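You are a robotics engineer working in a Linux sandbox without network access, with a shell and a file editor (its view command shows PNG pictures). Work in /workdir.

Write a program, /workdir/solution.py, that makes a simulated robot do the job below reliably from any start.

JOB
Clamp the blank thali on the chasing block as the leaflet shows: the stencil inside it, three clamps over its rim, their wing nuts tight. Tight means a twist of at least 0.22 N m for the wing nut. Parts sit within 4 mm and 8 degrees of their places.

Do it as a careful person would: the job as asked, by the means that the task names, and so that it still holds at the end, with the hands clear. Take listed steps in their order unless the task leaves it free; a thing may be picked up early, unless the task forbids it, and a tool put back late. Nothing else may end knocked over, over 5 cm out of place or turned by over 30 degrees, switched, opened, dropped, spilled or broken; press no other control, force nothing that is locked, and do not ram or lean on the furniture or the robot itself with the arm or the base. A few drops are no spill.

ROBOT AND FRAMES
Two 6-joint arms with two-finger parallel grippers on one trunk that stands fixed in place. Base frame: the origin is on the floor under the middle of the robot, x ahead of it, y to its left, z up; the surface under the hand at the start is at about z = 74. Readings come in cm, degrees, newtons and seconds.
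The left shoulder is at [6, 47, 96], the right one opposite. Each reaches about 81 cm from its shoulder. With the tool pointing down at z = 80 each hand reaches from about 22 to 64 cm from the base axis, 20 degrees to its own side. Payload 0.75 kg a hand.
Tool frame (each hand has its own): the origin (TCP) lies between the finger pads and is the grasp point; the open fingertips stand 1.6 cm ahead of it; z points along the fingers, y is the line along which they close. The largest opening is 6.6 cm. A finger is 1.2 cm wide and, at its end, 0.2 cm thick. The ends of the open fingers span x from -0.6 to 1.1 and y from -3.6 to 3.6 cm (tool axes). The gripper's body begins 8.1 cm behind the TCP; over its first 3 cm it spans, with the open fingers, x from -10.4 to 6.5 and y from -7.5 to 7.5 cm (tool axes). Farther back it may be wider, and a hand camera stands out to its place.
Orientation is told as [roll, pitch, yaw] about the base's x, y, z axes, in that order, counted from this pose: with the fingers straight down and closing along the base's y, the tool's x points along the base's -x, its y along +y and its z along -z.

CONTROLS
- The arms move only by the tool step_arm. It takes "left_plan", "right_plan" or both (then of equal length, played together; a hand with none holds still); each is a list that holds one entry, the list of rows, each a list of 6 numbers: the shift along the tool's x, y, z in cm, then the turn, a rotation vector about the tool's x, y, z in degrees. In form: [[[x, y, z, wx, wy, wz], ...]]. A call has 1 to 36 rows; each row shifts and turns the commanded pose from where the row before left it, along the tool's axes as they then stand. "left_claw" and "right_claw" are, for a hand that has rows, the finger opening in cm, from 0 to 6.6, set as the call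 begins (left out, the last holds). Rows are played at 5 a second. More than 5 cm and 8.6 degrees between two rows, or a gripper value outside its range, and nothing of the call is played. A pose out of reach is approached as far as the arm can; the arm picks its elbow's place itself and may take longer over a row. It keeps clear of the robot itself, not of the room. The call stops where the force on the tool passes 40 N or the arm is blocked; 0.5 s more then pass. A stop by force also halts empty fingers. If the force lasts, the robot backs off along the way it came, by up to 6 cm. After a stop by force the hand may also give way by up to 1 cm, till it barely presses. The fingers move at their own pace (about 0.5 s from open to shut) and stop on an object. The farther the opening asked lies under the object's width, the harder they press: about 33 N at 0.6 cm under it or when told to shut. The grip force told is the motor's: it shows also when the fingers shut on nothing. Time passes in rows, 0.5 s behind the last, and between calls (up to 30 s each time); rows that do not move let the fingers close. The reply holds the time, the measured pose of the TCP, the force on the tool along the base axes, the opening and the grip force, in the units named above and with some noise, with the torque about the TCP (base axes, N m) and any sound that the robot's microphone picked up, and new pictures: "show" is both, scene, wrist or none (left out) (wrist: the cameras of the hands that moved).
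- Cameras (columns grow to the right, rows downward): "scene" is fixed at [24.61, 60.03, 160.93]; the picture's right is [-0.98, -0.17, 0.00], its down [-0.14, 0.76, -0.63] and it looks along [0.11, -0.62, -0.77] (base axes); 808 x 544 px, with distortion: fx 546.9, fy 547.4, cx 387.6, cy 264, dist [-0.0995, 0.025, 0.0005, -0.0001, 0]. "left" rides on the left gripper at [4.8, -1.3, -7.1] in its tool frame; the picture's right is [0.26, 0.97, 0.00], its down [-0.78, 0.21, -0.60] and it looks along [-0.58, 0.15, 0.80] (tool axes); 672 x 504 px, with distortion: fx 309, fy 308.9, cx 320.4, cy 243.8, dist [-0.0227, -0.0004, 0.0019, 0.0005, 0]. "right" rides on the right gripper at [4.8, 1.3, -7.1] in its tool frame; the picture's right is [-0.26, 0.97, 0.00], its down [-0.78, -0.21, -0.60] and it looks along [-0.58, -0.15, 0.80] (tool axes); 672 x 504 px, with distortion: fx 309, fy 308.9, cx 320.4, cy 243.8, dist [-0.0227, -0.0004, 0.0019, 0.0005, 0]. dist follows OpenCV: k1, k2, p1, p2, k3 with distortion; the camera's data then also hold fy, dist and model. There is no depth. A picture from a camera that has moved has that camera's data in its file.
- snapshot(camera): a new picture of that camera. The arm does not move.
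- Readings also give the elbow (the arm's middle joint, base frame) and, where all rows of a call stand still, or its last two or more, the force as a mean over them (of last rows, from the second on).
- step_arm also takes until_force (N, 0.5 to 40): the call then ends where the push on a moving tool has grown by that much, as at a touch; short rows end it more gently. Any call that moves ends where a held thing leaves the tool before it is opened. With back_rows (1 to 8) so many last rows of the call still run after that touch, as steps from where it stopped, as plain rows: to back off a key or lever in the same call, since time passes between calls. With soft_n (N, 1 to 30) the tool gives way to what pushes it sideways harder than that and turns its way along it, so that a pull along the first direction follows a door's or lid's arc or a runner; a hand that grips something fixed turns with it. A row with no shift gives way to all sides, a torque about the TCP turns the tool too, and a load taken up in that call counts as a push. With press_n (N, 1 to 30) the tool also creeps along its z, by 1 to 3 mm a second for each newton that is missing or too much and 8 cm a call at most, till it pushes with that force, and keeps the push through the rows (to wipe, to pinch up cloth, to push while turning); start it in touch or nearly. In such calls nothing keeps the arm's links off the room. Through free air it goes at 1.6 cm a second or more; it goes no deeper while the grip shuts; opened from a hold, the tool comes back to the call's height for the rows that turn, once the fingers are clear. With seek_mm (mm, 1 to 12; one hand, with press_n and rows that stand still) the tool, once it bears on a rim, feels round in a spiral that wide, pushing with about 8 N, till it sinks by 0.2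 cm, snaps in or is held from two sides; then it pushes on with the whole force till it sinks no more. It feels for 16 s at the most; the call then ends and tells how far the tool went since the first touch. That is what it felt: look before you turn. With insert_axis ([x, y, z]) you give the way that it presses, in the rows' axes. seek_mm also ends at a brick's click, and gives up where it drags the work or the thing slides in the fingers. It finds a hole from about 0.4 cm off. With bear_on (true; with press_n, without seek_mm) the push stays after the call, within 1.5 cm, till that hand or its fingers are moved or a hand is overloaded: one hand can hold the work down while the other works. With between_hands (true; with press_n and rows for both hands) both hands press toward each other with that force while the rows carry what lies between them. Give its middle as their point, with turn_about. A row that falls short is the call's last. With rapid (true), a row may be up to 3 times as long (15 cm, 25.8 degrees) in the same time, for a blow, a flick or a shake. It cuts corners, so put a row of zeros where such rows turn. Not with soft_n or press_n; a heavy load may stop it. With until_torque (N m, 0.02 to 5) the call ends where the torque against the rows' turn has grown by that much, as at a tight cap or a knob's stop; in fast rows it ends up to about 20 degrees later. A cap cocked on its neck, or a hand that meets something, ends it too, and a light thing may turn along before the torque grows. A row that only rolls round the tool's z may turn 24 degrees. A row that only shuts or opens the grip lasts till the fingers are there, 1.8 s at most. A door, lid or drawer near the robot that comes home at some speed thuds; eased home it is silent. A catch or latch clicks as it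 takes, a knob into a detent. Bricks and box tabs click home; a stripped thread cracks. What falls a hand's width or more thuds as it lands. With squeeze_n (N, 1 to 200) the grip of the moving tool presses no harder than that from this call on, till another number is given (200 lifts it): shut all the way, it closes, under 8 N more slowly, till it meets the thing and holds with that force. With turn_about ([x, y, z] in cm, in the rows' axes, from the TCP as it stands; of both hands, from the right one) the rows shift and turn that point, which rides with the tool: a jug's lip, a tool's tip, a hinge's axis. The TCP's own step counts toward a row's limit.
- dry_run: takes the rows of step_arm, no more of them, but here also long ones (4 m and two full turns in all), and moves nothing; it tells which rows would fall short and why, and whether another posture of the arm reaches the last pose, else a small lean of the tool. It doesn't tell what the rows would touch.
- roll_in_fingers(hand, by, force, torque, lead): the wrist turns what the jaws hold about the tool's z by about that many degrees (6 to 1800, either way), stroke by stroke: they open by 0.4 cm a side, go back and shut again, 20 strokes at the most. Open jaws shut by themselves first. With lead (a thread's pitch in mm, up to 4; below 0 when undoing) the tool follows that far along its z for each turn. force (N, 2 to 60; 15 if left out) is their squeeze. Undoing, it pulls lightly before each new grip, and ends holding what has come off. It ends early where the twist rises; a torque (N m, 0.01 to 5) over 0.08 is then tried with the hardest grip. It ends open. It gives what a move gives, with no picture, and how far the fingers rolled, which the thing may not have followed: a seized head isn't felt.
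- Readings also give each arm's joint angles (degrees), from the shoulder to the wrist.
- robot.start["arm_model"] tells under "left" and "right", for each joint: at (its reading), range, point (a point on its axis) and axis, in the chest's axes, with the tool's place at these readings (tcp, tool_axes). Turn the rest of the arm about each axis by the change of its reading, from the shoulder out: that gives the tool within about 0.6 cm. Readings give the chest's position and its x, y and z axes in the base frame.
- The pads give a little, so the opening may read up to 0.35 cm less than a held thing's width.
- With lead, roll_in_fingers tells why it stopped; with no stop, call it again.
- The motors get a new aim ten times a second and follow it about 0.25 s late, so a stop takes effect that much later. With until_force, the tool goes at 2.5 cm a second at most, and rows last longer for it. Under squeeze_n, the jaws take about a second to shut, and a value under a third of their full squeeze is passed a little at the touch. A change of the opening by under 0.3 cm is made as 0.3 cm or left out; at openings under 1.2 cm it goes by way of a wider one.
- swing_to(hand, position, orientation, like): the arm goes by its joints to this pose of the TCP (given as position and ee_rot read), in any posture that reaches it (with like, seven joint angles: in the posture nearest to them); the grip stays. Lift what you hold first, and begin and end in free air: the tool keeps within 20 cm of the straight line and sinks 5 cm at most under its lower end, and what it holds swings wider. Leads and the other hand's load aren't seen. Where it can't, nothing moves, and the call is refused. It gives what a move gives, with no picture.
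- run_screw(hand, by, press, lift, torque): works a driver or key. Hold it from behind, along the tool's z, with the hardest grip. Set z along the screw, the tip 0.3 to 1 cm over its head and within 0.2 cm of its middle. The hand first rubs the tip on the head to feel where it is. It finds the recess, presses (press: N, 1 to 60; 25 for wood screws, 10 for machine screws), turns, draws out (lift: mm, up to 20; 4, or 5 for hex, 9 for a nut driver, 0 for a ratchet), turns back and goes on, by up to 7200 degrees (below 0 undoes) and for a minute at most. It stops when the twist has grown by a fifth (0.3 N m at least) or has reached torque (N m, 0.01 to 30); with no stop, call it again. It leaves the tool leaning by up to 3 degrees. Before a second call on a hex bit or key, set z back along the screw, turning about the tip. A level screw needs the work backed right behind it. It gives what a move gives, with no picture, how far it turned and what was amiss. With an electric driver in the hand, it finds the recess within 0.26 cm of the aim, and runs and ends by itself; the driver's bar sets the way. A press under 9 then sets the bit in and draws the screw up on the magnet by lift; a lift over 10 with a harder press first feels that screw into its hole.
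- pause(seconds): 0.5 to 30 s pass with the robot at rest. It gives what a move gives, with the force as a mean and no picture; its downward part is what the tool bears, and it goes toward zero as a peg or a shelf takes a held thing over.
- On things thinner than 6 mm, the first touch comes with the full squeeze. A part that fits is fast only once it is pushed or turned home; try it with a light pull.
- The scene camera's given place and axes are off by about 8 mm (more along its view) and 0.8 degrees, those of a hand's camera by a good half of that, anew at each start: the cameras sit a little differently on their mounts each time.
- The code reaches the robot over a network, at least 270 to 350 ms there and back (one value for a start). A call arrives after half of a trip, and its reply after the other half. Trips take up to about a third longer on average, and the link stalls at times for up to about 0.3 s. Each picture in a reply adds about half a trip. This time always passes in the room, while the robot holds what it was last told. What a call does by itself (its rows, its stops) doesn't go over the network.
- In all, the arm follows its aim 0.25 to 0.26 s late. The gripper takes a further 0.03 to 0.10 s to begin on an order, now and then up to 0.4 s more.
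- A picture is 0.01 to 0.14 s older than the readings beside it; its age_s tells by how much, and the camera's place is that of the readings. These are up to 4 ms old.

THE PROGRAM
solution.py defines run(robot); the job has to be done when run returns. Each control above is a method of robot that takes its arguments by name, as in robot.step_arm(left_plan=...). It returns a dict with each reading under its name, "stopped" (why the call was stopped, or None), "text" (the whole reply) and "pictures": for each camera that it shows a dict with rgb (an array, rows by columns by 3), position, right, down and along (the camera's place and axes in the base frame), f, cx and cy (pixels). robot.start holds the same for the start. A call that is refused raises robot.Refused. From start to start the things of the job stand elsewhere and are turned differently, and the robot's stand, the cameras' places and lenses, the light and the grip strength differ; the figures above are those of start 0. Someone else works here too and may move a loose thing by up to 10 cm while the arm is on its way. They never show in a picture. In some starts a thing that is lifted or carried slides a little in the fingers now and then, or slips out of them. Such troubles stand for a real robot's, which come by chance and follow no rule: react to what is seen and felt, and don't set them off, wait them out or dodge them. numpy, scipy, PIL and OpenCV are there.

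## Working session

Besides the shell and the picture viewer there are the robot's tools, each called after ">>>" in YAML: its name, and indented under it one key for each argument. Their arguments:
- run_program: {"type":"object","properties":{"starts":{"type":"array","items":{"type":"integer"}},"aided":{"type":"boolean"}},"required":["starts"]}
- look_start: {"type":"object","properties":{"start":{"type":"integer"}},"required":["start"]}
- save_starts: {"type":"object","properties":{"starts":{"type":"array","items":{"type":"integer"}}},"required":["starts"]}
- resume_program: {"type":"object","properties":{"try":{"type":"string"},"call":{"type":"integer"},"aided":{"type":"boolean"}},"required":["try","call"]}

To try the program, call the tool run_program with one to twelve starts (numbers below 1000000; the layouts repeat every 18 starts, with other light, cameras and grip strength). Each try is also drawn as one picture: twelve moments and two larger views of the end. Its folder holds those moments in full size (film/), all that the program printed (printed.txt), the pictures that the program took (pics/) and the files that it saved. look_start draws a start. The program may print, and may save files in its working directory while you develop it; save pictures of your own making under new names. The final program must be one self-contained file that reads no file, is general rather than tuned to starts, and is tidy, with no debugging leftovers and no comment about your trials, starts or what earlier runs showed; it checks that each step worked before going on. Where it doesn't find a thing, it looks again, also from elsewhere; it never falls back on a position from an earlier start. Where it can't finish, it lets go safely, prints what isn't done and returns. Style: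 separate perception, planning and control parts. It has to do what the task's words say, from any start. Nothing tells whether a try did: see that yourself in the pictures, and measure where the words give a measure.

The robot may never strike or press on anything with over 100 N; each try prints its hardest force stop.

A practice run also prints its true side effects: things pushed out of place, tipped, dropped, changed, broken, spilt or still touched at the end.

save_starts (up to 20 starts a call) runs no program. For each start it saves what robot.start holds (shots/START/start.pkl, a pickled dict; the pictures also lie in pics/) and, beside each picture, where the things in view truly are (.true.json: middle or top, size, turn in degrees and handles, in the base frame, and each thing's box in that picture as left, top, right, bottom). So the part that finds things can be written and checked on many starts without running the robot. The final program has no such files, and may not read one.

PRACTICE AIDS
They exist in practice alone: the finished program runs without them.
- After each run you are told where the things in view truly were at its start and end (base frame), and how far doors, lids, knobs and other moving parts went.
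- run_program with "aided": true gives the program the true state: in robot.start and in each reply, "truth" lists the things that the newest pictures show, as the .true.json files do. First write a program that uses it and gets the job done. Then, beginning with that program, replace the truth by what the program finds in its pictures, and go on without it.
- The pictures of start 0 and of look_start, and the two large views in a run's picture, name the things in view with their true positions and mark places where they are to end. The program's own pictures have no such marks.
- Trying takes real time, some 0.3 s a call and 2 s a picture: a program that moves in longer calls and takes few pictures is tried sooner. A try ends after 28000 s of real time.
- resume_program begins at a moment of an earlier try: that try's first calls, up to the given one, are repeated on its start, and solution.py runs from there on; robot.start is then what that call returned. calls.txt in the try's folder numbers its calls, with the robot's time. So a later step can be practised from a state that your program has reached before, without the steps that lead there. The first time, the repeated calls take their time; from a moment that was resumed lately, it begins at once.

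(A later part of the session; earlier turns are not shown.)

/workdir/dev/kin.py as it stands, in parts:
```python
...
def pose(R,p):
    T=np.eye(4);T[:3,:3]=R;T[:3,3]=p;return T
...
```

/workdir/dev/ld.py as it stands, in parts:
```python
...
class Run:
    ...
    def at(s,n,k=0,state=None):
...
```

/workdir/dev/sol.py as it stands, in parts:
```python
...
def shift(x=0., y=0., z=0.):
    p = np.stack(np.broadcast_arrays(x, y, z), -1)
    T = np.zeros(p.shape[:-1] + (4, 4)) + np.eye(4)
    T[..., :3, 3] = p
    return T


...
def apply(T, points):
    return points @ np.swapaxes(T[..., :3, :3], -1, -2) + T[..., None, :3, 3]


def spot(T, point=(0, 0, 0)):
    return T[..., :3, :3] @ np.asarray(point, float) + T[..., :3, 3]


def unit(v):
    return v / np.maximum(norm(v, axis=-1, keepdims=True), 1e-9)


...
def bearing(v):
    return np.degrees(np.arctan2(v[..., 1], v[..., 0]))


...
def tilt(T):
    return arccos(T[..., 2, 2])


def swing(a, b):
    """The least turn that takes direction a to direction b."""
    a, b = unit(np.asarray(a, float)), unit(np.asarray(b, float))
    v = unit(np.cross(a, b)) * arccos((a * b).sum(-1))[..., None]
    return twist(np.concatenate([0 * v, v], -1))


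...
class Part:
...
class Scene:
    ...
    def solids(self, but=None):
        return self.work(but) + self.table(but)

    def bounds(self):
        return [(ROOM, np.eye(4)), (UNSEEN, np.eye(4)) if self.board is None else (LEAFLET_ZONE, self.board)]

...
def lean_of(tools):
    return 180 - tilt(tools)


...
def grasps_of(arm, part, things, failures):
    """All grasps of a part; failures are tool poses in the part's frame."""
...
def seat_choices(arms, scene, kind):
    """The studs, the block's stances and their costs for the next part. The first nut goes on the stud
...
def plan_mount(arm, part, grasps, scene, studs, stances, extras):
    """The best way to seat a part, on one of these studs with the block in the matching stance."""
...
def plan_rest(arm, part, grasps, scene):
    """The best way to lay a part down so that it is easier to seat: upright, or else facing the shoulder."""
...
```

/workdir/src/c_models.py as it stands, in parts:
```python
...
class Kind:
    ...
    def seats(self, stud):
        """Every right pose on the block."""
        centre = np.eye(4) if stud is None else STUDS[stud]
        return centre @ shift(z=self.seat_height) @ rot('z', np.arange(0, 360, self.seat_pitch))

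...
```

```bash
cd /workdir && cat src/d_perception.py src/e_finding.py
```

```text
# ======================================================================================
# Perception: edge fitting
# ======================================================================================

def picture_pose(picture):
    axes = np.c_[picture['right'], picture['down'], picture['along']]
    return frame(Rotation.from_matrix(axes).as_matrix(), picture['position'])


def contrast(change):
    """Strength of a change of log colour; hue counts for more than brightness."""
    grey = change.mean(-1, keepdims=True)
    return np.sqrt(grey[..., 0] ** 2 + 3 * ((change - grey) ** 2).sum(-1))


def edge_weight(strength):
    return np.clip((strength - .03) / .12, 0, 1)


def edge_maps(image, spread):
    """Blurred edge evidence for each of eight directions."""
    dx, dy = (cv2.Sobel(image, -1, *order, ksize=3) / 4 for order in ((1, 0), (0, 1)))
    angles = np.arange(8, dtype=np.float32) * np.float32(np.pi / 8)
    maps = np.array([contrast(dx * np.cos(a) + dy * np.sin(a)) for a in angles])
    maps = (edge_weight(maps) * (maps > .88 * maps.max(0))).astype(np.float32)
    disc = cv2.getStructuringElement(cv2.MORPH_ELLIPSE, (2 * spread + 1,) * 2)
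    maps = np.array([cv2.GaussianBlur(cv2.dilate(m, disc), (0, 0), .7 * spread) for m in maps])
    return maps - .5 * maps.mean(0)


def edge_direction(tangent):
    return np.round(np.arctan2(tangent[..., 0], -tangent[..., 1]) * 8 / np.pi).astype(int) % 8


class View:
    """A picture with its lens, its pose, and the mask of what the fingers hide."""

    def __init__(self, picture, pose, cast=0.):
        self.rgb, self.pose, self.cast = np.asarray(picture['rgb']), pose, cast
        self.focal = np.array([picture['f'], picture.get('fy', picture['f'])])
        self.centre = np.array([picture['cx'], picture['cy']])
        self.lens = np.array(picture.get('dist', np.zeros(5)), float)
        self.hidden = np.zeros(self.rgb.shape[:2], np.uint8)

    @cached_property
    def image(self):
        return cv2.GaussianBlur(np.log(self.rgb.astype(np.float32) + 25), (0, 0), .7)

    @cached_property
    def tones(self):
        """Red over green, green over blue and brightness, less the camera's cast."""
        r, g, b = np.moveaxis(cv2.GaussianBlur(np.log(self.rgb.astype(np.float32) + 12), (0, 0), 1.2), -1, 0)
        return np.stack([r - g, g - b, (r + g + b) / 3], -1) - np.float32(self.cast)

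    def pixels(self, points):
        """Where points, given in the camera's frame, show."""
        x = np.clip(points[..., :2] / np.maximum(points[..., 2:], .3), -20, 20)
        r = np.minimum((x * x).sum(-1, keepdims=True), 4)
        k1, k2, p1, p2, _ = self.lens
        p = np.array([p2, p1])
        return (x * (1 + k1 * r + k2 * r * r + 2 * (x @ p)[..., None]) + r * p) * self.focal + self.centre

    def project(self, points):
        return self.pixels(apply(inv(self.pose), points))

    def cells(self, pixels):
        """Rows and columns of pixels, and whether they are in plain view."""
        size = np.array(self.hidden.shape[::-1])
        inside = ((pixels > 3) & (pixels < size - 4)).all(-1)
        column, row = np.moveaxis(np.where(inside[..., None], pixels, 0).round().astype(int), -1, 0)
        return row, column, inside & (self.hidden[row, column] == 0)

    def silhouette(self, shape, pose, grow=0):
        mask = np.zeros_like(self.hidden)
        for solid in shape.solids:
            cv2.fillConvexPoly(mask, cv2.convexHull(self.project(apply(pose, solid)).round().astype(np.int32)), 1)
        return cv2.dilate(mask, np.ones((2 * grow + 1,) * 2, np.uint8))

    def edges(self, shape, pose, others):
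        """The shape's edge points that neither it nor the other (shape, pose) things hide."""
        points, tangents = shape.edges(spot(inv(pose) @ self.pose))
        seen = apply(inv(self.pose) @ pose, points)
        keep = np.flatnonzero((seen[:, 2] > 1) & self.cells(self.pixels(seen))[2])
        for other, place in others:
            keep = keep[~other.hides(spot(inv(place) @ self.pose), apply(inv(place) @ pose, points[keep]))]
        return points[keep], tangents[keep]

    def match(self, pose, points, tangents, reach):
        """For each model point: how far off the picture's edge is, its weight, and the Jacobian."""
        M = inv(self.pose) @ pose
        seen = apply(M, points)
        at = self.pixels(seen)
        slopes = np.stack([(self.pixels(seen + .01 * M[:3, k]) - at) / .01 for k in range(3)], -1)
        along = unit(np.einsum('nij,nj->ni', slopes, tangents))
        across = np.c_[-along[:, 1], along[:, 0]]
        steps = np.arange(-reach - 2, reach + 2.1)
        probes = (at[:, None, None] + steps[:, None, None] * across[:, None, None]
                  + np.array([[-1.5], [0], [1.5]]) * along[:, None, None]).astype(np.float32)
        colours = cv2.remap(self.image, probes.reshape(len(at), -1, 2), None, cv2.INTER_LINEAR,
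                            borderMode=cv2.BORDER_REPLICATE).reshape(len(at), -1, 3, 3).mean(2)
        strength = contrast(colours[:, 2:] - colours[:, :-2])
        inner, steps = strength[:, 1:-1], steps[2:-2]
        merit = ((inner >= strength[:, :-2]) & (inner >= strength[:, 2:])) * np.sqrt(inner)
        merit = merit * np.exp(-.7 * (steps / reach) ** 2)
        i, j = np.arange(len(at)), merit.argmax(1)
        a, b, c = strength[i, j], strength[i, j + 1], strength[i, j + 2]
        miss = steps[j] + np.clip(.5 * (a - c) / np.minimum(a - 2 * b + c, -1e-6), -.5, .5)
        pull = np.einsum('nij,ni->nj', slopes, across)
        return miss, edge_weight(b) * (merit[i, j] > 0), np.c_[pull, np.radians(np.cross(points, pull))], across


@dataclass
class Fit:
    pose: np.ndarray
    quality: float = 0.
    count: int = 0
    information: np.ndarray = field(default_factory=lambda: np.zeros((6, 6)))


def fit(views, shape, pose, reaches=(8, 5, 3, 2, 2), slack=(1, 8), others=(), about=None):
    """Pull the shape's edges onto those of the pictures. Slack is the doubt about the given pose,
    as a shift and a turn of the shape, or else of the frame that it is held about."""
    size, prior = 6 + 2 * len(views), pose
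    drift = np.full(size - 6, 1.5 if len(views) > 1 else .01)
    stiffness = np.diag(1 / np.r_[np.broadcast_to(np.reshape(slack, (2, -1)), (2, 3)).ravel(), drift])
    if about is not None:
        stiffness[:6, :6] = stiffness[:6, :6] @ adjoint(inv(pose) @ about)
    stiffness = stiffness.T @ stiffness
    for reach in reaches:
        rows = []
        for k, view in enumerate(views):
            points, tangents = view.edges(shape, pose, others)
            if len(points):
                miss, weight, J, across = view.match(pose, points, tangents, reach)
                rows.append(np.c_[miss, weight, J, np.kron(np.eye(len(views))[k], across)])
        if not rows:
            return Fit(pose)
        rows = np.concatenate(rows)
        miss, weight, J = rows[:, 0], rows[:, 1], rows[:, 2:]
        strayed, x = np.r_[untwist(inv(prior) @ pose), 0 * drift], np.zeros(size)
        for scale in (1, .6, .35, .25):
            weighted = J.T * weight / (1 + ((miss - J @ x) / max(.6, scale * reach)) ** 2) ** 2
            x = np.linalg.solve(weighted @ J + stiffness, weighted @ miss - stiffness @ strayed)
        pose = pose @ twist(x[:6])
    quality = (weight * np.exp(-.5 * (miss - J @ x) ** 2)).sum() / (len(miss) + 5)
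    return Fit(pose, quality, len(miss), (weighted @ J)[:6, :6])


def best(fits):
    return max(fits, key=lambda f: f.quality)


def distinct(poses, scores, count, shape, apart):
    """The best poses, leaving out those that hardly differ from a better one."""
    marks = apply(poses, shape.middle + corners(*[(-1, 1)] * 3) * np.ptp(shape.vertices, axis=0) / 3)
    scores, chosen = scores.copy(), []
    while len(chosen) < count and np.isfinite(scores).any():
        chosen.append(scores.argmax())
        scores[norm(marks - marks[chosen[-1]], axis=-1).mean(-1) < apart] = -np.inf
    return poses[chosen]


def search(view, shape, poses, count, apart, spread=3, others=()):
    """Those of many similar poses whose edges agree best with the picture."""
    typical = poses[len(poses) // 2]
    points, tangents = shape.edges(spot(inv(typical) @ view.pose))
    for other, place in others:
        keep = ~other.hides(spot(inv(place) @ view.pose), apply(inv(place) @ typical, points))
        points, tangents = points[keep], tangents[keep]
    every = len(points) // 200 + 1
    maps, scores = edge_maps(view.image, spread), []
    for M in np.array_split(inv(view.pose) @ poses, len(poses) // 2000 + 1):
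        at = view.pixels(apply(M, points[::every]))
        ahead = view.pixels(apply(M, (points + .05 * tangents)[::every]))
        row, column, shown = view.cells(at)
        scores.append((maps[edge_direction(ahead - at), row, column] * shown).sum(1) / (shown.sum(1) + 20))
    return distinct(poses, np.concatenate(scores), count, shape, apart)


# ======================================================================================
# Perception: calibration
# ======================================================================================

def camera_mount(pictures, nominal):
    """The camera's true pose on the tool, from how the open fingers show in several pictures."""
    view = View(dict(pictures[0], rgb=np.max([p['rgb'] for p in pictures], 0)), nominal)
    fingers = finger_shape(OPEN)
    guesses = search(view, fingers, shift(*grid(span(1.5, .1), span(1.5, .1), span(2.4, .3))), 6, .25)
    found = best(fit([view], fingers, guess, slack=(1, .7)) for guess in guesses)
    return inv(found.pose) @ nominal, found.quality


def block_in(view, guess, doubt):
    """Search a picture for the block, which stands within about so many cm of the guess."""
    step = np.clip(doubt / 20, .5, 1)
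    places = guess @ shift(*grid(span(doubt, step), span(doubt, step), span(3, 1.5)))
    rims = [fit([view], BLOCK_RIMS, place, (16, 12, 8, 5, 3, 2), (3, 5))
            for place in search(view, BLOCK_RIMS, places, 8, 2., spread=4)]
    rim = max(rims, key=lambda f: f.quality * min(f.count, 150)).pose
    turns = rim @ rot('z', np.arange(-60, 60, 4))
    scores = np.array([fit([view], BLOCK, turned, (6,), (.1, 2)).quality for turned in turns])
    return best(fit([view], BLOCK, turned, slack=(1, 4)) for turned in distinct(turns, scores, 4, BLOCK, 1.))


class Calibration:
    """Kalman filter over both arms' joint errors and the block's place, fed by sightings of the block."""
    ARM = {'left': 0, 'right': 8}

    def __init__(self):
        self.state = np.r_[np.zeros(16), 0, 0, TABLE_HEIGHT + BOARD_HEIGHT, 0]
        self.doubt = np.diag(np.r_[[1, 1, 1.5, 3.5, 3.5, 4, .7, .7] * 2, 100, 100, .3, 100] ** 2)
        self.mount = {}

    def offsets(self, side):
        return self.state[self.ARM[side]:][:6]

    def camera_on_tool(self, side, state=None):
        errors = (self.state if state is None else state)[self.ARM[side]:]
        return rot('x', errors[6]) @ rot('y', errors[7]) @ self.mount[side]

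    def camera(self, side, joints, state=None):
        errors = (self.state if state is None else state)[self.ARM[side]:]
        return forward(side, joints + errors[:6]) @ self.camera_on_tool(side, state)

    def block(self, state=None):
        x, y, z, turn = (self.state if state is None else state)[16:]
        return shift(x, y, z) @ rot('z', turn)

    def block_moved(self, pose, distance, angle):
        self.state[[16, 17, 19]] = *pose[:2, 3], self.state[19] + wrap(yaw(pose) - self.state[19])
        self.doubt[[16, 17, 19], [16, 17, 19]] += np.array([distance, distance, angle]) ** 2

    def update(self, side, joints, seen, information):
        """Take in the block's pose as the camera saw it."""
        def miss(state):
            return untwist(inv(seen) @ inv(self.camera(side, joints, state)) @ self.block(state))

        shake = adjoint(seen)
        noise = inv(.1 * information + 1e-4 * np.eye(6)) + shake @ np.diag([.06] * 3 + [.15] * 3) ** 2 @ shake.T
        state = self.state
        for _ in range(3):
            error, J = jacobian(miss, state)
            error = error + J @ (self.state - state)
            spread = J @ self.doubt @ J.T + noise
            surprise = error @ np.linalg.solve(spread, error)
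            if surprise > 40:
                self.block_moved(self.block(), .3, 1.5)
                spread = J @ self.doubt @ J.T + noise * surprise / 20
            gain = self.doubt @ J.T @ inv(spread)
            state = self.state - gain @ error
        self.state, self.doubt = state, self.doubt - gain @ spread @ gain.T
# ======================================================================================
# Perception: finding the things on the table
# ======================================================================================

def colour_cast(views):
    """How far a camera's picture of the felt is from the felt's known tone."""
    tones = np.concatenate([v.tones[::3, ::3].reshape(-1, 3) + v.cast for v in views])
    return np.median(tones[FELT.likeness(tones) > .3], 0) - (*FELT.hue, 4.5)


class TableMap:
    """The table from above: how well each spot has shown a colour, over several views."""
    CELL = .25

    def __init__(self, views, height, others):
        self.x, self.y = np.meshgrid(np.arange(15, 80, self.CELL), np.arange(-66, 60, self.CELL), indexing='ij')
        self.height = height
        points = np.stack([self.x, self.y, np.full(self.x.shape, height)], -1)
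        self.samples = []
        for view in views:
            seen = apply(inv(view.pose), points)
            row, column, shown = view.cells(view.pixels(seen))
            for shape, pose in others:
                shown &= view.silhouette(shape, pose, 2)[row, column] == 0
            steep = (view.pose[2, 3] - height) / norm(seen, axis=-1)
            self.samples.append((view.tones[row, column], shown * (seen[..., 2] > 1) * steep ** 4))

    def likeness(self, colour):
        weight = sum(w for _, w in self.samples)
        return sum(colour.likeness(tones) * w for tones, w in self.samples) / (weight + .05)

    def peaks(self, colour, radius, count, surround=1.):
        """Best places and scores for a blob of this colour and size."""
        likeness = self.likeness(colour)
        x, y = np.meshgrid(*[span(2 * radius, self.CELL)] * 2)
        inner, outer = np.hypot(x, y) < radius, np.abs(np.hypot(x, y) - 1.75 * radius) < .25 * radius
        score = cv2.filter2D(likeness, -1, inner / inner.sum() - surround * outer / outer.sum())
        found = []
        for _ in range(count):
            i = np.unravel_index(score.argmax(), score.shape)
            found.append((np.array([self.x[i], self.y[i], self.height]), score[i]))
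            score[np.hypot(self.x - self.x[i], self.y - self.y[i]) < 1.9 * radius] = -1
        return found


def find_board(views, block):
    """The board's pose: the felt's outline first, then its edges in all views."""
    others = [(BLOCK, block)]
    table = TableMap(views, block[2, 3], others)
    felt = cv2.morphologyEx((table.likeness(FELT) > .5).astype(np.uint8), cv2.MORPH_OPEN, np.ones((4, 4))) > 0
    felt &= np.hypot(table.x - block[0, 3], table.y - block[1, 3]) < 52
    (x, y), (a, b), angle = cv2.minAreaRect(np.c_[table.x[felt], table.y[felt]].astype(np.float32))
    guess = shift(x, y, block[2, 3]) @ rot('z', wrap(angle + 90 * (a > b), 180))
    return best(fit(views, BOARD, guess, reaches, ((2, 2, .02), (.02, .02, 3)), others)
                for reaches in ((16, 10, 6, 4, 3), (6, 4, 3)))


class Templates:
    """A small part's look from every side, for finding its pose without a guess."""
    SCALE, DISTANCE, HALF = 8, 16., 42

    def __init__(self, shape):
        k = np.arange(190) + .5
        sides = spot(rot('z', 137.508 * k) @ rot('y', arccos(1 - 2 * k / len(k))), UP)
        backdrop = np.c_[np.stack(grid(span(3.6, .2), span(3.6, .2)), -1), np.full(37 * 37, self.DISTANCE)]
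        rolls = rot('z', np.arange(0, 360, 12))
        records = []
        for M in shift(z=self.DISTANCE) @ swing(sides, -UP) @ shift(*-shape.middle):
            inside = backdrop[shape.hides(spot(inv(M)), apply(inv(M), 2 * backdrop))]
            poses = rolls @ shift(*-inside[:, :2].mean(0)) @ M
            points, tangents = shape.edges(spot(inv(M)))
            some = np.linspace(0, len(points) - 1, 64).astype(int)
            at, ahead = (self.flat(apply(poses, p[some])) for p in (points, points + .05 * tangents))
            body = inside[np.linspace(0, len(inside) - 1, 32).astype(int)] - (*inside[:, :2].mean(0), 0)
            records.append((poses, self.index(at) + edge_direction(ahead - at) * (2 * self.HALF + 1) ** 2,
                            self.index(self.flat(apply(rolls, body))), np.full(len(rolls), .04 * len(inside))))
        self.poses, self.edges, self.bodies, self.areas = map(np.concatenate, zip(*records))

    def flat(self, points):
        return points[..., :2] / points[..., 2:] * self.DISTANCE * self.SCALE

    def index(self, at):
        at = at.round().astype(np.int32) + self.HALF
        return at[..., 1] * (2 * self.HALF + 1) + at[..., 0]

    def guesses(self, view, place, colour):
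        """Poses and scores for a part whose blob has its middle at the place."""
        axes = view.pose @ swing(UP, spot(inv(view.pose), place))
        distance = norm(place - spot(view.pose))
        x, y = np.meshgrid(*[np.arange(-self.HALF, self.HALF + 1) / self.SCALE] * 2)
        at = view.project(apply(axes, np.stack([x, y, np.full(x.shape, distance)], -1)))
        shown = view.cells(at)[2]
        patch, tones = (cv2.remap(image, at.astype(np.float32), None, cv2.INTER_LINEAR, borderMode=cv2.BORDER_REPLICATE)
                        for image in (view.image, view.tones))
        edges, blob = (edge_maps(patch, 2) * shown).ravel(), colour.likeness(tones) * shown
        area = blob[np.hypot(x, y) < 3.2].sum() / self.SCALE ** 2
        steps = np.stack(grid(span(6, 2), span(6, 2)), -1)
        scores = []
        for offset in self.index(steps) - self.index(np.zeros(2)):
            shared = blob.ravel()[self.bodies + offset].mean(1) * self.areas
            scores.append(edges[self.edges + offset].mean(1) + .5 * shared / (self.areas + area - shared))
        moves = steps[np.argmax(scores, 0)] / self.SCALE
        return axes @ shift(*moves.T, distance - self.DISTANCE) @ self.poses, np.max(scores, 0)


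templates_of = cache(Templates)


def blob_middle(views, place, colour):
    """The point that the views' blobs of this colour, near the place, agree on."""
    A, b = .03 * np.eye(3), .03 * place
    for view in views:
        likeness = colour.likeness(view.tones) * (view.hidden == 0)
        scale = view.focal[0] / norm(place - spot(view.pose))
        likeness = cv2.morphologyEx(likeness, cv2.MORPH_OPEN, np.ones((int(.4 * scale) + 1,) * 2))
        rows, columns = np.nonzero(likeness > .3)
        at = view.project(place[None])[0]
        for _ in range(5):
            w = likeness[rows, columns] * (np.hypot(columns - at[0], rows - at[1]) < 3.2 * scale)
            at = (np.array([columns @ w, rows @ w]) + at) / (w.sum() + 1)
        ray = unit(view.pose[:3, :3] @ np.r_[(at - view.centre) / view.focal, 1])
        across = np.eye(3) - np.outer(ray, ray)
        A, b = A + across, b + across @ spot(view.pose)
    return np.linalg.solve(A, b)


def coverage(views, shape, pose, colour):
    """The share of the shape's outline that shows its colour."""
    inside = [colour.likeness(v.tones[(v.silhouette(shape, pose) > 0) & (v.hidden == 0)]) for v in views]
    return sum(x.sum() for x in inside) / (sum(len(x) for x in inside) + 20)


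def gap_under(shape, pose, others):
    return min(other.distance(apply(inv(place) @ pose, shape.points)).min() for other, place in others)


def grounded(shape, pose, others):
    """The pose raised or lowered a little, so that the part touches what it lies on."""
    return shift(z=-np.clip(gap_under(shape, pose, others), -.3, .3)) @ pose


def plausibility(views, kind, pose, others):
    """Near one if a part in this pose shows its colour and rests on something."""
    gap = gap_under(kind.shape, pose, others)
    return min(1., .4 + coverage(views, kind.shape, pose, kind.colour)) / (1 + 4 * max(abs(gap) - .25, 0) ** 2)


def small_part_in(views, kind, place, others):
    """A clamp's or nut's pose, from two or more close views of the place."""
    def ranked(guesses, reaches, slack, hiding):
        fits = [fit(views, kind.shape, guess, reaches, slack, hiding) for guess in guesses]
        for f in fits:
            f.quality *= plausibility(views, kind, f.pose, others)
        order = np.array([f.quality for f in fits])
        return distinct(np.array([f.pose for f in fits]), order, 4, kind.shape, .3), best(fits)

    place = blob_middle(views, place, kind.colour)
    near = [(shape, pose) for shape, pose in others if shape.distance(spot(inv(pose), place)[None])[0] < 6]
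    templates = templates_of(kind.shape)
    guesses = [distinct(*templates.guesses(view, place, kind.colour), 12, kind.shape, .6) for view in views[-3:]]
    rough, _ = ranked(np.concatenate(guesses), (10, 6, 4), (.8, 15), ())
    rough, _ = ranked([pose @ T for pose in rough[:3] for T in (np.eye(4), *kind.lookalikes)], (10, 6, 4), (.8, 15), near)
    return ranked(rough, (6, 4, 3, 2, 2), (.5, 10), near)[1]


def disc_in(views, kind, place, others):
    """The pose of the thali or the stencil, which lies flat near the place or leans on something."""
    outline = BARE_STENCIL if kind is STENCILS else THALI

    def detailed(guess):
        pose = fit(views, outline, guess, (12, 8, 5, 3, 2), (1, 5), others).pose
        return best(fit(views, kind.shape, pose @ rot('z', turn), (8, 5, 3, 2, 2), (.3, 4), others)
                    for turn in (range(0, LEAF_PITCH, 6) if kind is STENCILS else [0]))

    poses = shift(*place) @ shift(*grid(span(3, .3), span(3, .3), span(1.2, 1.2) - 1))
    found = best(map(detailed, np.concatenate([search(view, outline, poses, 2, .6) for view in views[-2:]])))
    if found.quality < .62:
        heading, slope, rise = grid(range(0, 360, 45), (0, 14, 28), (0, 2.5))
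        leaning = shift(*spot(found.pose)) @ shift(z=rise) @ rot('z', heading) @ rot('y', slope)
        fits = [fit(views, outline, guess, (30, 22, 16, 10, 6, 4), (3, 15)) for guess in leaning[(slope > 0) | (heading == 0)]]
        poses, scores = np.array([f.pose for f in fits]), np.array([f.quality for f in fits])
        found = best([found, *map(detailed, distinct(poses, scores, 2, outline, .5))])
    found.quality *= min(1., .4 + coverage(views, kind.shape, found.pose, kind.colour))
    return found


def held_part_in(view, kind, tool, grip):
    """The pose of a part in the fingers, where it may have slid or swung from the known grip."""
    def fitted(guess):
        return fit([view], kind.shape, guess, (6, 4, 3, 2, 2), ((.3, .15, .3), (4, 6, 4)), about=tool @ PADS)

    kept = fitted(tool @ grip)
    if kept.quality > .68:
        return kept
    x, z, pitch, lean = grid(span(.8, .2), span(.8, .2), span(40 if kind.small else 16, 4), span(12, 4))
    grips = PADS @ shift(x, 0, z) @ rot('y', pitch) @ rot('x', lean) @ inv(PADS) @ grip
    spins = rot('z', np.array([0] if kind is THALIS else span(12, 6)))
    moved = best(fitted(guess) for spin in spins for guess in search(view, kind.shape, tool @ grips @ spin, 3 if spin[0, 1] else 8, .25))
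    return moved if moved.quality > kept.quality + .03 else kept


def nut_in(view, guess, others):
    """The pose of a nut on its stud, which may have turned any way from the guess."""
    def fitted(turn):
        return fit([view], NUT, guess @ rot('z', turn), (12, 8, 5, 3, 2), ((.2, .2, .3), (3, 3, 20)), others)

    found = fitted(0)
    return found if found.quality > .66 else best(map(fitted, span(75, 15)))


def work_in(view, scene, guess, hiding=(), slack=(.6, 2), about=None):
    """The block's pose near the guess. All that it carries helps to find it; the clamps also help to measure it."""
    rough, work = ((.6, .6, .25), (.3, .3, 2)) if scene.mounted else slack, together(scene.work())
    guess = best(fit([view], work, guess, reaches, rough, hiding, about) for reaches in ((14, 10, 7, 4, 3, 2), (5, 3, 2))).pose
    firm = together([(BLOCK, guess)] + [(CLAMP, guess @ clamp.pose) for clamp in scene.on_block(CLAMPS)])
    others = [(part.kind.shape, guess @ part.pose) for part in scene.mounted if part.kind is not CLAMPS]
    return fit([view], firm, guess, (6, 4, 3, 2, 2), slack, others + list(hiding), about)


def held_block(start, holds, tools):
    """Where the block has got to, told by the two hands that hold it."""
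    tip = (FINGER_MIDDLE, 0, FINGER_TIP - .5)
    was, now = spot(start @ np.array(holds), tip), spot(np.array(tools), tip)
    turn = bearing(now[1] - now[0]) - bearing(was[1] - was[0])
    return shift(*now.mean(0)[:2]) @ rot('z', turn) @ shift(*-was.mean(0)[:2]) @ start


@dataclass(eq=False)
class Part:
    kind: Kind
    pose: np.ndarray
    stud: int = None
    tight: bool = False

    @property
    def middle(self):
        return spot(self.pose, self.kind.shape.middle)

    @property
    def down(self):
        """Whether a mounted nut has come close to its clamp."""
        return self.pose[2, 3] < CLAMP_TOP + .3


@dataclass(eq=False)
class Load:
    """A part in the fingers: its pose in the tool's frame, its width there, the opening that frees it,
    the share of it that the camera sees, and the tool's pose when it was taken."""
    kind: Kind
    pose: np.ndarray
    width: float
    opening: float
    shown: float
    origin: np.ndarray

    def fills(self, gap):
        return gap > .08 and abs(gap + .1 - self.width) < .45


class Scene:
    """What is known of the table. Loose parts have poses in the base frame, mounted ones in the block's."""

    def __init__(self, calibration):
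        self.calibration, self.board, self.home = calibration, None, None
        self.loose, self.mounted = [], []

    @property
    def block(self):
        return self.calibration.block()

    @property
    def astray(self):
        """Whether the block stands too far from its own place to be left there."""
        if self.board is None:
            return False
        off = inv(self.home) @ self.block
        return abs(yaw(off)) > 23 or norm(off[:2, 3]) > 3.8

    def on_block(self, kind):
        return [part for part in self.mounted if part.kind is kind]

    def free_studs(self, kind):
        taken = [part.stud for part in self.on_block(kind)]
        return [stud for stud in (range(3) if kind.small else [None]) if stud not in taken]

    def missing(self, kind):
        return kind.count - sum(part.kind is kind for part in self.loose + self.mounted)

    def enter(self, kind, pose, block):
        """Count a part as mounted if it sits right on a free seat of the block, or else as loose."""
        pose = inv(block) @ pose
        for stud in self.free_studs(kind):
            if (seated := kind.seated(stud, pose)) is not None:
                self.mounted.append(Part(kind, seated, stud))
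                return True
        self.loose.append(Part(kind, self.block @ pose))
        return False

    def work(self, but=None):
        """The block and what it carries, as (shape, pose) things."""
        return [(BLOCK, self.block)] + [(p.kind.shape, self.block @ p.pose) for p in self.mounted if p is not but]

    def table(self, but=None):
        return [(TABLE, self.board), (BOARD, self.board)] + [(p.kind.shape, p.pose) for p in self.loose if p is not but]

    def solids(self, but=None):
        return self.work(but) + self.table(but)

    def bounds(self):
        return [(ROOM, np.eye(4)), (UNSEEN, np.eye(4)) if self.board is None else (LEAFLET_ZONE, self.board)]

    def hazards(self):
        """What to stay clear of on the way, wherever the loose parts may have got to."""
        return self.bounds() + ([] if self.board is None else [(CLUTTER, self.board), *self.solids()])

    def candidates(self, views, kind):
        """Likely places of further parts of a kind, on the table or on the block; the best first."""
        known = [(p.kind.shape, p.pose) for p in self.loose]
        beside = TableMap(views, self.board[2, 3] + (.6 if kind.small else .8), known + self.work())
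        upon = TableMap(views, self.block[2, 3] + 5.8, known + self.work()[1 + len(self.mounted[:2]):])
        places = beside.peaks(kind.colour, kind.radius, 10, 1 if kind.small else .3)
        places += [(place, .8 * score) for place, score in upon.peaks(kind.colour, kind.radius, 10, 1 if kind.small else .3)
                   if norm((place - spot(self.block))[:2]) < BLOCK_RADIUS]
        return [place for place, score in sorted(places, key=lambda p: -p[1])
                if score > .12 and place[0] > 17.5 and -21.5 < spot(inv(self.board), place)[0] < 19 and place[1] < 54]
```

```bash
cd /workdir && cat dev/ld.py dev/t25.py dev/x3.py build.py dev/ed.py; ls runs; ls runs/026* | head -30
```

```text
"""Run(glob): .at(n) -> Job with the state noted at call n and the readings of that call; .view(n)."""
import sys;sys.path.insert(0,'/workdir/dev')
from data import *
import sol
class Run:
    def __init__(s,g):
        s.dir=sorted(glob.glob(f'/workdir/runs/{g}*'),key=len)[0];s.L=kin.load(s.dir,False);s.S=[]
        with open(s.dir+'/snap.pkl','rb') as f:
            while True:
                try:s.S.append(pickle.load(f))
                except EOFError:break
        s.start=s.reply(0)
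    def reply(s,n):
        r=dict(s.L[n][2])
        if r.get('pictures'):r['pictures']={c:dict(p,rgb=cv2.imdecode(p['rgb'],1)) for c,p in r['pictures'].items()}
        return r
    def at(s,n,k=0,state=None):
        m=state or n
        c=[x for i,x in s.S if i==m];x=c[min(k,len(c)-1)] if c else ([x for i,x in s.S if i<m] or [s.S[0][1]])[-1]
        job=Job(s);sc=job.scene;cal=sc.calibration;cal.state,cal.doubt,cal.mount=x['state'].copy(),x['doubt'].copy(),x['mount']
        sc.board,sc.home=x['board'],x['home'];sc.loose,sc.mounted=([Part(KINDS[k],*r) for k,*r in x[w]] for w in ('loose','mounted'))
        if int(s.dir.split('/')[-1][:3])<=25:
            for p in sc.loose+sc.mounted:
                if p.kind is STENCILS:p.pose=p.pose@rot('z',15)
        for a in job.arms:
            a.read(s.reply(n));a.cast=x['cast'][a.side];a.aim=a.readings
            if a.side in x['held']:k,*r=x['held'][a.side];a.load=Load(KINDS[k],*(r+[1,None])[:5])
        return job
    def view(s,n,state=None,side=None):
        job=s.at(n,state=state);a=[a for a in job.arms if a.picture is not None and side in (None,a.side)][0];v=job.rig.view(a);v.side=a.side;v.arm=a;return v
    def truth(s,n,name=None):
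        return [t for t in s.L[n][2].get('truth',[]) if name is None or name in t['name']]
from ld import *
import re,time
def notes(r,key):
    return [l.split() for l in open(r.dir+'/notes.txt') if l.split()[1]==key]
if __name__=='__main__':
  for g in sys.argv[1:]:
    r=Run(g);print(g)
    A=[int(l[0]) for l in notes(r,'aim')];Lw={int(l[0]) for l in notes(r,'lower')}
    for n in A:
        if n+1 not in Lw:continue
        j=r.at(n,k=9);sc=j.scene;arm=[a for a in j.arms if a.load][0];kind=arm.load.kind
        if not kind.small:continue
        v=j.rig.view(arm);held=arm.tool@arm.load.pose
        k=np.argmin([norm((spot(sc.block@S)-spot(held))[:2]) for S in STUDS]);seat=kind.seats(k)[0];H=[(kind.shape,held)]
        old=fit([v],BLOCK,sc.block,(5,3,2,2),(.06,.15),sc.work()[1:]+H,sc.block@seat)
        t0=time.time();W=together(sc.work())
        c=best(fit([v],W,sc.block,re_,(.4,1),H,sc.block@seat) for re_ in ((14,10,7,4,3,2),(5,3,2)))
        near=[p for p in sc.mounted if p.stud==k]
        N=together([(BLOCK,sc.block)]+[(p.kind.shape,sc.block@STUDS[k]@shift(z=BLOCK_TOP)@rot('z',yaw(inv(STUDS[k])@p.pose))) for p in near])
        oth=[(p.kind.shape,c.pose@p.pose) for p in sc.mounted if p not in near]+H
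        f=fit([v],N,c.pose,(5,3,2,2),(.1,.15),oth,c.pose@seat)
        m=n+1
        while m+1 in Lw:m+=1
        a2=[a for a in r.at(m,state=n,k=9).arms if a.side==arm.side][0];end=a2.tool@arm.load.pose
        d=lambda F:spot(end)-spot(F.pose@seat)
        print(n,kind.name[:5],f'old {old.quality:.2f} {old.count}',d(old),f'all {c.quality:.2f} {c.count}',d(c)[:2],f'fine {f.quality:.2f} {f.count}',d(f),f'{time.time()-t0:.1f}')
from dbg import *
sol.LOUD=('CRASH','END')
@guarded
def run(robot,note):
    job=robot.job=Job(robot);job.work();job.finish()
    note('END',job.undone(),round(time.process_time()))
import sys,glob
# build.py [devscript]  -> solution.py (final if no devscript is given); always refreshes dev/sol.py
src='\n\n\n'.join(open(f).read().strip('\n') for f in sorted(glob.glob('/workdir/src/*.py')))+'\n'
open('/workdir/dev/sol.py','w').write(src)
if len(sys.argv)>1:
    open('/workdir/solution.py','w').write("import sys;sys.path.insert(0,'/workdir/dev')\n"+open(sys.argv[1]).read())
else: open('/workdir/solution.py','w').write(src)
def sub(f,a,b,n=1):
    import glob
    f=glob.glob('/workdir/src/'+f+'*')[0];s=open(f).read();assert s.count(a)>=1,(f,a);assert n==0 or s.count(a)==n,(f,a,s.count(a));open(f,'w').write(s.replace(a,b))
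def cut(f,a,b,new):
    """replace from the start of a up to the start of b"""
    import glob
    f=glob.glob('/workdir/src/'+f+'*')[0];s=open(f).read();i=s.index(a);j=s.index(b,i+1) if b else len(s);open(f,'w').write(s[:i]+new+s[j:])
002_start1
003_start0
004_start0
005_start0
005_start13
005_start2
005_start6
006_start14
007_start14
008_start14
009_start14
010_start14
011_start6
012_start0
013_start14
013_start3
014_start12
014_start14
015_start18
015_start19
015_start20
015_start21
015_start22
015_start23
015_start24
015_start25
016_start26
016_start27
016_start28
016_start29
016_start31
016_start33
016_start34
016_start35
017_start0
018_start0
018_start12
019_start0
019_start12
020_start5
021_start5
022_start5
023_start0
023_start5
024_start0
024_start12
024_start5
025_start0
025_start1
025_start12
025_start13
025_start14
025_start2
025_start26
025_start27
025_start3
025_start35
025_start5
025_start6
026_start10
026_start11
026_start13
026_start15
026_start16
026_start4
026_start5
026_start7
026_start8
runs/026_start10:
calls.txt
film
film.png
log.pkl
notes.txt
pics
printed.txt
snap.pkl
solution.py

runs/026_start11:
calls.txt
film
film.png
log.pkl
notes.txt
pics
printed.txt
snap.pkl
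solution.py

runs/026_start13:
calls.txt
film
film.png
log.pkl
notes.txt
pics
printed.txt
```

```bash
cd /workdir/dev && cat > t31.py <<'E'
from t25 import *
r=Run('026_start7')
j=r.at(333,k=9);sc=j.scene;part=[p for p in sc.loose if p.kind is CLAMPS][0];arm=j.arms[1]
print(part.pose.round(2),spot(sc.block),yaw(sc.block))
st,sn,ex=seat_choices(j.arms,sc,CLAMPS)
G=grasps_of(arm,part,sc.bounds()+sc.solids(part),[])
for w in np.unique(G.widths.round(1)):
    g=G[G.widths.round(1)==w];H=inv(g.grips)
    pl=lean_of(part.pose@H);ul=lean_of(H)
    print('width',w,len(pl))
    for lo in range(0,130,10):
        m=np.flatnonzero((ul>=lo)&(ul<lo+10))
        if len(m):
            i=m[g.costs[m].argmin()]
            q=plan_rest(arm,part,g[m],sc);mm=plan_mount(arm,part,g[m],sc,st,sn,ex-ex.min())
            print(' upright lean',lo,len(m),'cost',g.costs[i].round(1),'picklean',pl[i].round(),'shown',g.shown[i].round(2),g.shown[m].max().round(2),'gy.z',g.grips[i,1,2].round(2),'rest',round(q.cost,1),round(tilt(q.target)),'mount',round(mm.cost,1))
E
python3 t31.py
```

```text
[[ -0.26  -0.    -0.97  50.1 ]
 [  0.97  -0.    -0.26 -34.51]
 [ -0.    -1.     0.    76.36]
 [  0.     0.     0.     1.  ]] [ 39.58 -11.25  75.18] 20.448806853575288
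width 0.9 153
 upright lean 70 52 cost 3.1 picklean 15.0 shown 0.77 0.83 gy.z -0.97 rest 8.5 32 mount inf
 upright lean 80 60 cost 0.9 picklean 0.0 shown 0.77 0.79 gy.z -1.0 rest 7.1 90 mount inf
 upright lean 100 41 cost 2.6 picklean 15.0 shown 0.75 0.77 gy.z -0.97 rest 8.8 90 mount inf
width 1.0 50
 upright lean 60 6 cost 4.9 picklean 28.0 shown 0.79 0.79 gy.z -0.11 rest 11.5 90 mount inf
 upright lean 70 20 cost 1.1 picklean 12.0 shown 0.77 0.83 gy.z -0.0 rest 7.5 90 mount inf
 upright lean 80 16 cost 0.9 picklean 6.0 shown 0.79 0.83 gy.z -0.0 rest 7.1 90 mount inf
 upright lean 90 2 cost 4.4 picklean 16.0 shown 0.17 0.21 gy.z -0.03 rest 10.9 90 mount inf
 upright lean 100 4 cost 5.1 picklean 19.0 shown 0.23 0.29 gy.z -0.05 rest 11.7 90 mount inf
 upright lean 110 2 cost 6.4 picklean 28.0 shown 0.31 0.33 gy.z -0.1 rest 14.6 90 mount inf
width 3.2 90
 upright lean 70 28 cost 28.1 picklean 19.0 shown 0.56 0.71 gy.z 0.97 rest 34.5 90 mount inf
 upright lean 90 50 cost 1.0 picklean 6.0 shown 0.56 0.65 gy.z 1.0 rest 7.2 90 mount inf
 upright lean 100 12 cost 28.4 picklean 16.0 shown 0.65 0.65 gy.z 0.97 rest 34.6 90 mount inf
width 5.3 93
 upright lean 30 4 cost 30.0 picklean 55.0 shown 0.85 0.87 gy.z 0.21 rest inf 32 mount 32.4
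 upright lean 40 14 cost 30.5 picklean 50.0 shown 0.79 0.88 gy.z -0.19 rest 34.7 29 mount 32.9
 upright lean 50 5 cost 31.3 picklean 39.0 shown 0.77 0.88 gy.z -0.15 rest 35.6 29 mount 34.4
 upright lean 60 18 cost 29.5 picklean 28.0 shown 0.83 0.88 gy.z -0.11 rest 33.9 32 mount 34.5
 upright lean 70 28 cost 1.0 picklean 12.0 shown 0.77 0.88 gy.z -0.0 rest 7.4 90 mount inf
 upright lean 80 20 cost 0.7 picklean 0.0 shown 0.73 0.88 gy.z -0.0 rest 6.9 90 mount inf
 upright lean 90 2 cost 28.2 picklean 16.0 shown 0.85 0.88 gy.z 0.03 rest 34.4 90 mount inf
 upright lean 100 2 cost 29.3 picklean 19.0 shown 0.87 0.9 gy.z -0.05 rest 35.9 90 mount inf
```

```bash
cd /workdir/dev && cat > t32.py <<'E'
from t25 import *
r=Run('026_start7')
j=r.at(333,k=9);sc=j.scene;arm=j.arms[1];kind=CLAMPS if sys.argv[1]=='c' else NUTS
sc.loose=[]
if kind is NUTS:
    sc.mounted=[p for p in sc.mounted if p.kind is not CLAMPS]+[Part(CLAMPS,CLAMPS.seats(k)[0],k) for k in range(3)]
st,sn,ex=seat_choices(j.arms,sc,kind)
ups={'c':[(0,1,0),(0,-1,0),(-1,0,0),(0,0,-1),(1,0,0)],'n':[(0,.91,-.41),(0,1,-.1),(0,0,-1)]}[sys.argv[1]]
for up in ups:
  for place in ([40,-36],[48.5,-35],[56,-28]):
    place=np.array([*place,75.2]);o=f'{up} {norm((place-SHOULDER["right"])[:2]):.0f}:'
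    for f in range(-180,180,30):
        P=swing(unit(np.array(up,float)),UP);ax=2 if abs(up[2])<.9 else 0
        P=rot('z',bearing(SHOULDER['right']-place)+f-bearing(P[:2,ax]))@P
        P=shift(*place)@shift(z=-apply(P,kind.shape.vertices)[:,2].min())@P
        part=Part(kind,P)
        G=grasps_of(arm,part,sc.bounds()+sc.solids(part),[])
        if not len(G.costs):o+='   none';continue
        m=plan_mount(arm,part,G,sc,st,sn,ex-ex.min());q=plan_rest(arm,part,G,sc)
        o+=f' {min(m.cost,99):3.0f}/{min(q.cost,99):2.0f}{"u" if q.target is not None and tilt(q.target)<50 else "s"}'
    print(o,flush=True)
E
(timeout 560 python3 t32.py c > /tmp/c.txt &  timeout 560 python3 t32.py n > /tmp/n.txt; wait); cat /tmp/c.txt /tmp/n.txt
```

```text
(0, 1, 0) 36:  38/ 8s   7/ 7s  99/ 7s  99/ 7s  99/ 7s  99/ 7s  37/ 7s  36/ 7s   8/ 7s   4/ 7s   4/ 7s   5/ 7s
(0, 1, 0) 44:  99/ 8s  99/ 8s   4/ 7s  36/ 7s  37/ 7s   5/ 7s  38/ 7s   4/ 7s   4/ 7s   4/ 7s  99/ 7s  99/ 7s
(0, 1, 0) 53:  99/16s  99/11s  99/ 8s  99/10s  37/ 8s  99/ 8s  36/10s   4/ 7s  99/ 8s  99/15s   none   none
(0, -1, 0) 36:  38/ 8s   7/ 8s  37/ 7s  99/ 7s  99/ 7s  39/ 7s  99/ 7s  46/ 7s   9/ 7s   4/ 7s   4/ 7s   5/ 7s
(0, -1, 0) 44:  99/ 8s  99/ 8s   5/ 7s  37/ 7s  99/ 7s   6/ 7s  38/ 7s   4/ 7s   4/ 7s   5/ 7s  37/ 7s  99/ 7s
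(0, -1, 0) 53:   none   none  99/ 8s  99/11s  99/ 8s  99/ 8s  37/10s   4/ 8s  99/ 8s  99/10s  99/11s  99/11s
(-1, 0, 0) 36:  99/ 7s   5/ 7s  99/ 7s  99/ 7s  99/ 7s   5/ 7s   8/ 7s   4/ 7s   3/ 7s   3/ 7s   3/ 7s  99/ 7s
(-1, 0, 0) 44:  99/ 7s  99/ 7s   4/ 7s  99/ 7s  99/ 7s  99/ 7s  99/ 7s   3/ 7s   3/ 7s   4/ 7s  99/ 7s  99/ 7s
(-1, 0, 0) 53:   none   none  99/ 8s  99/ 8s  99/ 7s  99/ 7s   5/ 7s   3/ 7s  99/ 7s  99/ 9s   none   none
(0, 0, -1) 36:   1/ 4u   1/ 4u   0/ 4u   0/ 4u   0/ 4u   1/ 4u   1/ 4u   1/ 4u   1/ 4u   1/ 4u   1/ 4u   1/ 4u
(0, 0, -1) 44:   1/ 4u   0/ 4u   0/ 4u   0/ 4u   0/ 4u   1/ 4u   1/ 4u   1/ 4u   1/ 4u   1/ 4u   1/ 4u   1/ 4u
(0, 0, -1) 53:   4/ 5u   4/ 5u   2/ 4u   3/ 6u   1/ 4u   1/ 4u   3/ 5u   2/ 4u   1/ 4u   5/ 6u   2/ 4u   2/ 4u
(1, 0, 0) 36:   6/ 4u   5/ 4u   4/ 4u   4/ 4u   4/ 4u   4/ 4u   6/ 4u   3/ 4u   2/ 4u   2/ 4u   2/ 4u   5/ 4u
(1, 0, 0) 44:  99/ 7s   5/ 5u   4/ 4u   4/ 4u   4/ 4u   4/ 4u   5/ 4u   2/ 4u   2/ 4u   3/ 4u   4/ 4u  99/ 4u
(1, 0, 0) 53:   none  99/49s  99/ 8s   6/ 6u   4/ 4u   4/ 4u   5/ 4u   2/ 4u   6/ 6u  99/ 9s   none   none
(0, 0.91, -0.41) 36:  18/ 9s  13/ 9s  58/ 9s  99/10s  63/ 9s  20/11s  61/10s  54/ 9s  15/ 9s   9/ 9s   9/ 9s   9/ 9s
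(0, 0.91, -0.41) 44:  99/11s  60/10s   9/ 9s  38/ 9s  55/ 9s   9/ 9s  37/10s  10/ 9s   9/ 9s   9/ 9s  51/10s  99/10s
(0, 0.91, -0.41) 53:   none  99/39s  99/11s  99/10s  99/ 9s  63/ 9s  37/ 9s  54/10s  59/11s  99/11s  99/39s   none
(0, 1, -0.1) 36:   9/ 9u   7/ 9u   6/ 9u   9/ 9s   6/ 9u   8/ 9s  13/ 9s   8/ 9s   6/ 9u   5/ 8u   5/ 8u   6/ 9u
(0, 1, -0.1) 44:  19/ 9s   7/ 9s   6/ 8u   6/ 9u   6/ 9u   6/ 9u   8/ 9s   6/ 9u   6/ 8u   5/ 8u   6/ 9u   9/ 9s
(0, 1, -0.1) 53:   none  99/12s  99/10s  17/11s   6/ 9u   6/ 9u   7/10u   7/ 9s  11/10s  99/11s  99/14s   none
(0, 0, -1) 36:   0/ 4u   0/ 4u   0/ 4u   0/ 4u   0/ 4u   0/ 4u   0/ 4u   0/ 4u   0/ 4u   0/ 4u   0/ 4u   0/ 4u
(0, 0, -1) 44:   0/ 4u   0/ 4u   0/ 4u   0/ 4u   0/ 4u   0/ 4u   0/ 4u   0/ 4u   0/ 4u   0/ 4u   0/ 4u   0/ 4u
(0, 0, -1) 53:   1/ 4u   2/ 5u   1/ 4u   2/ 4u   2/ 4u   2/ 4u   1/ 4u   2/ 5u   1/ 4u   2/ 4u   2/ 4u   1/ 4u
```

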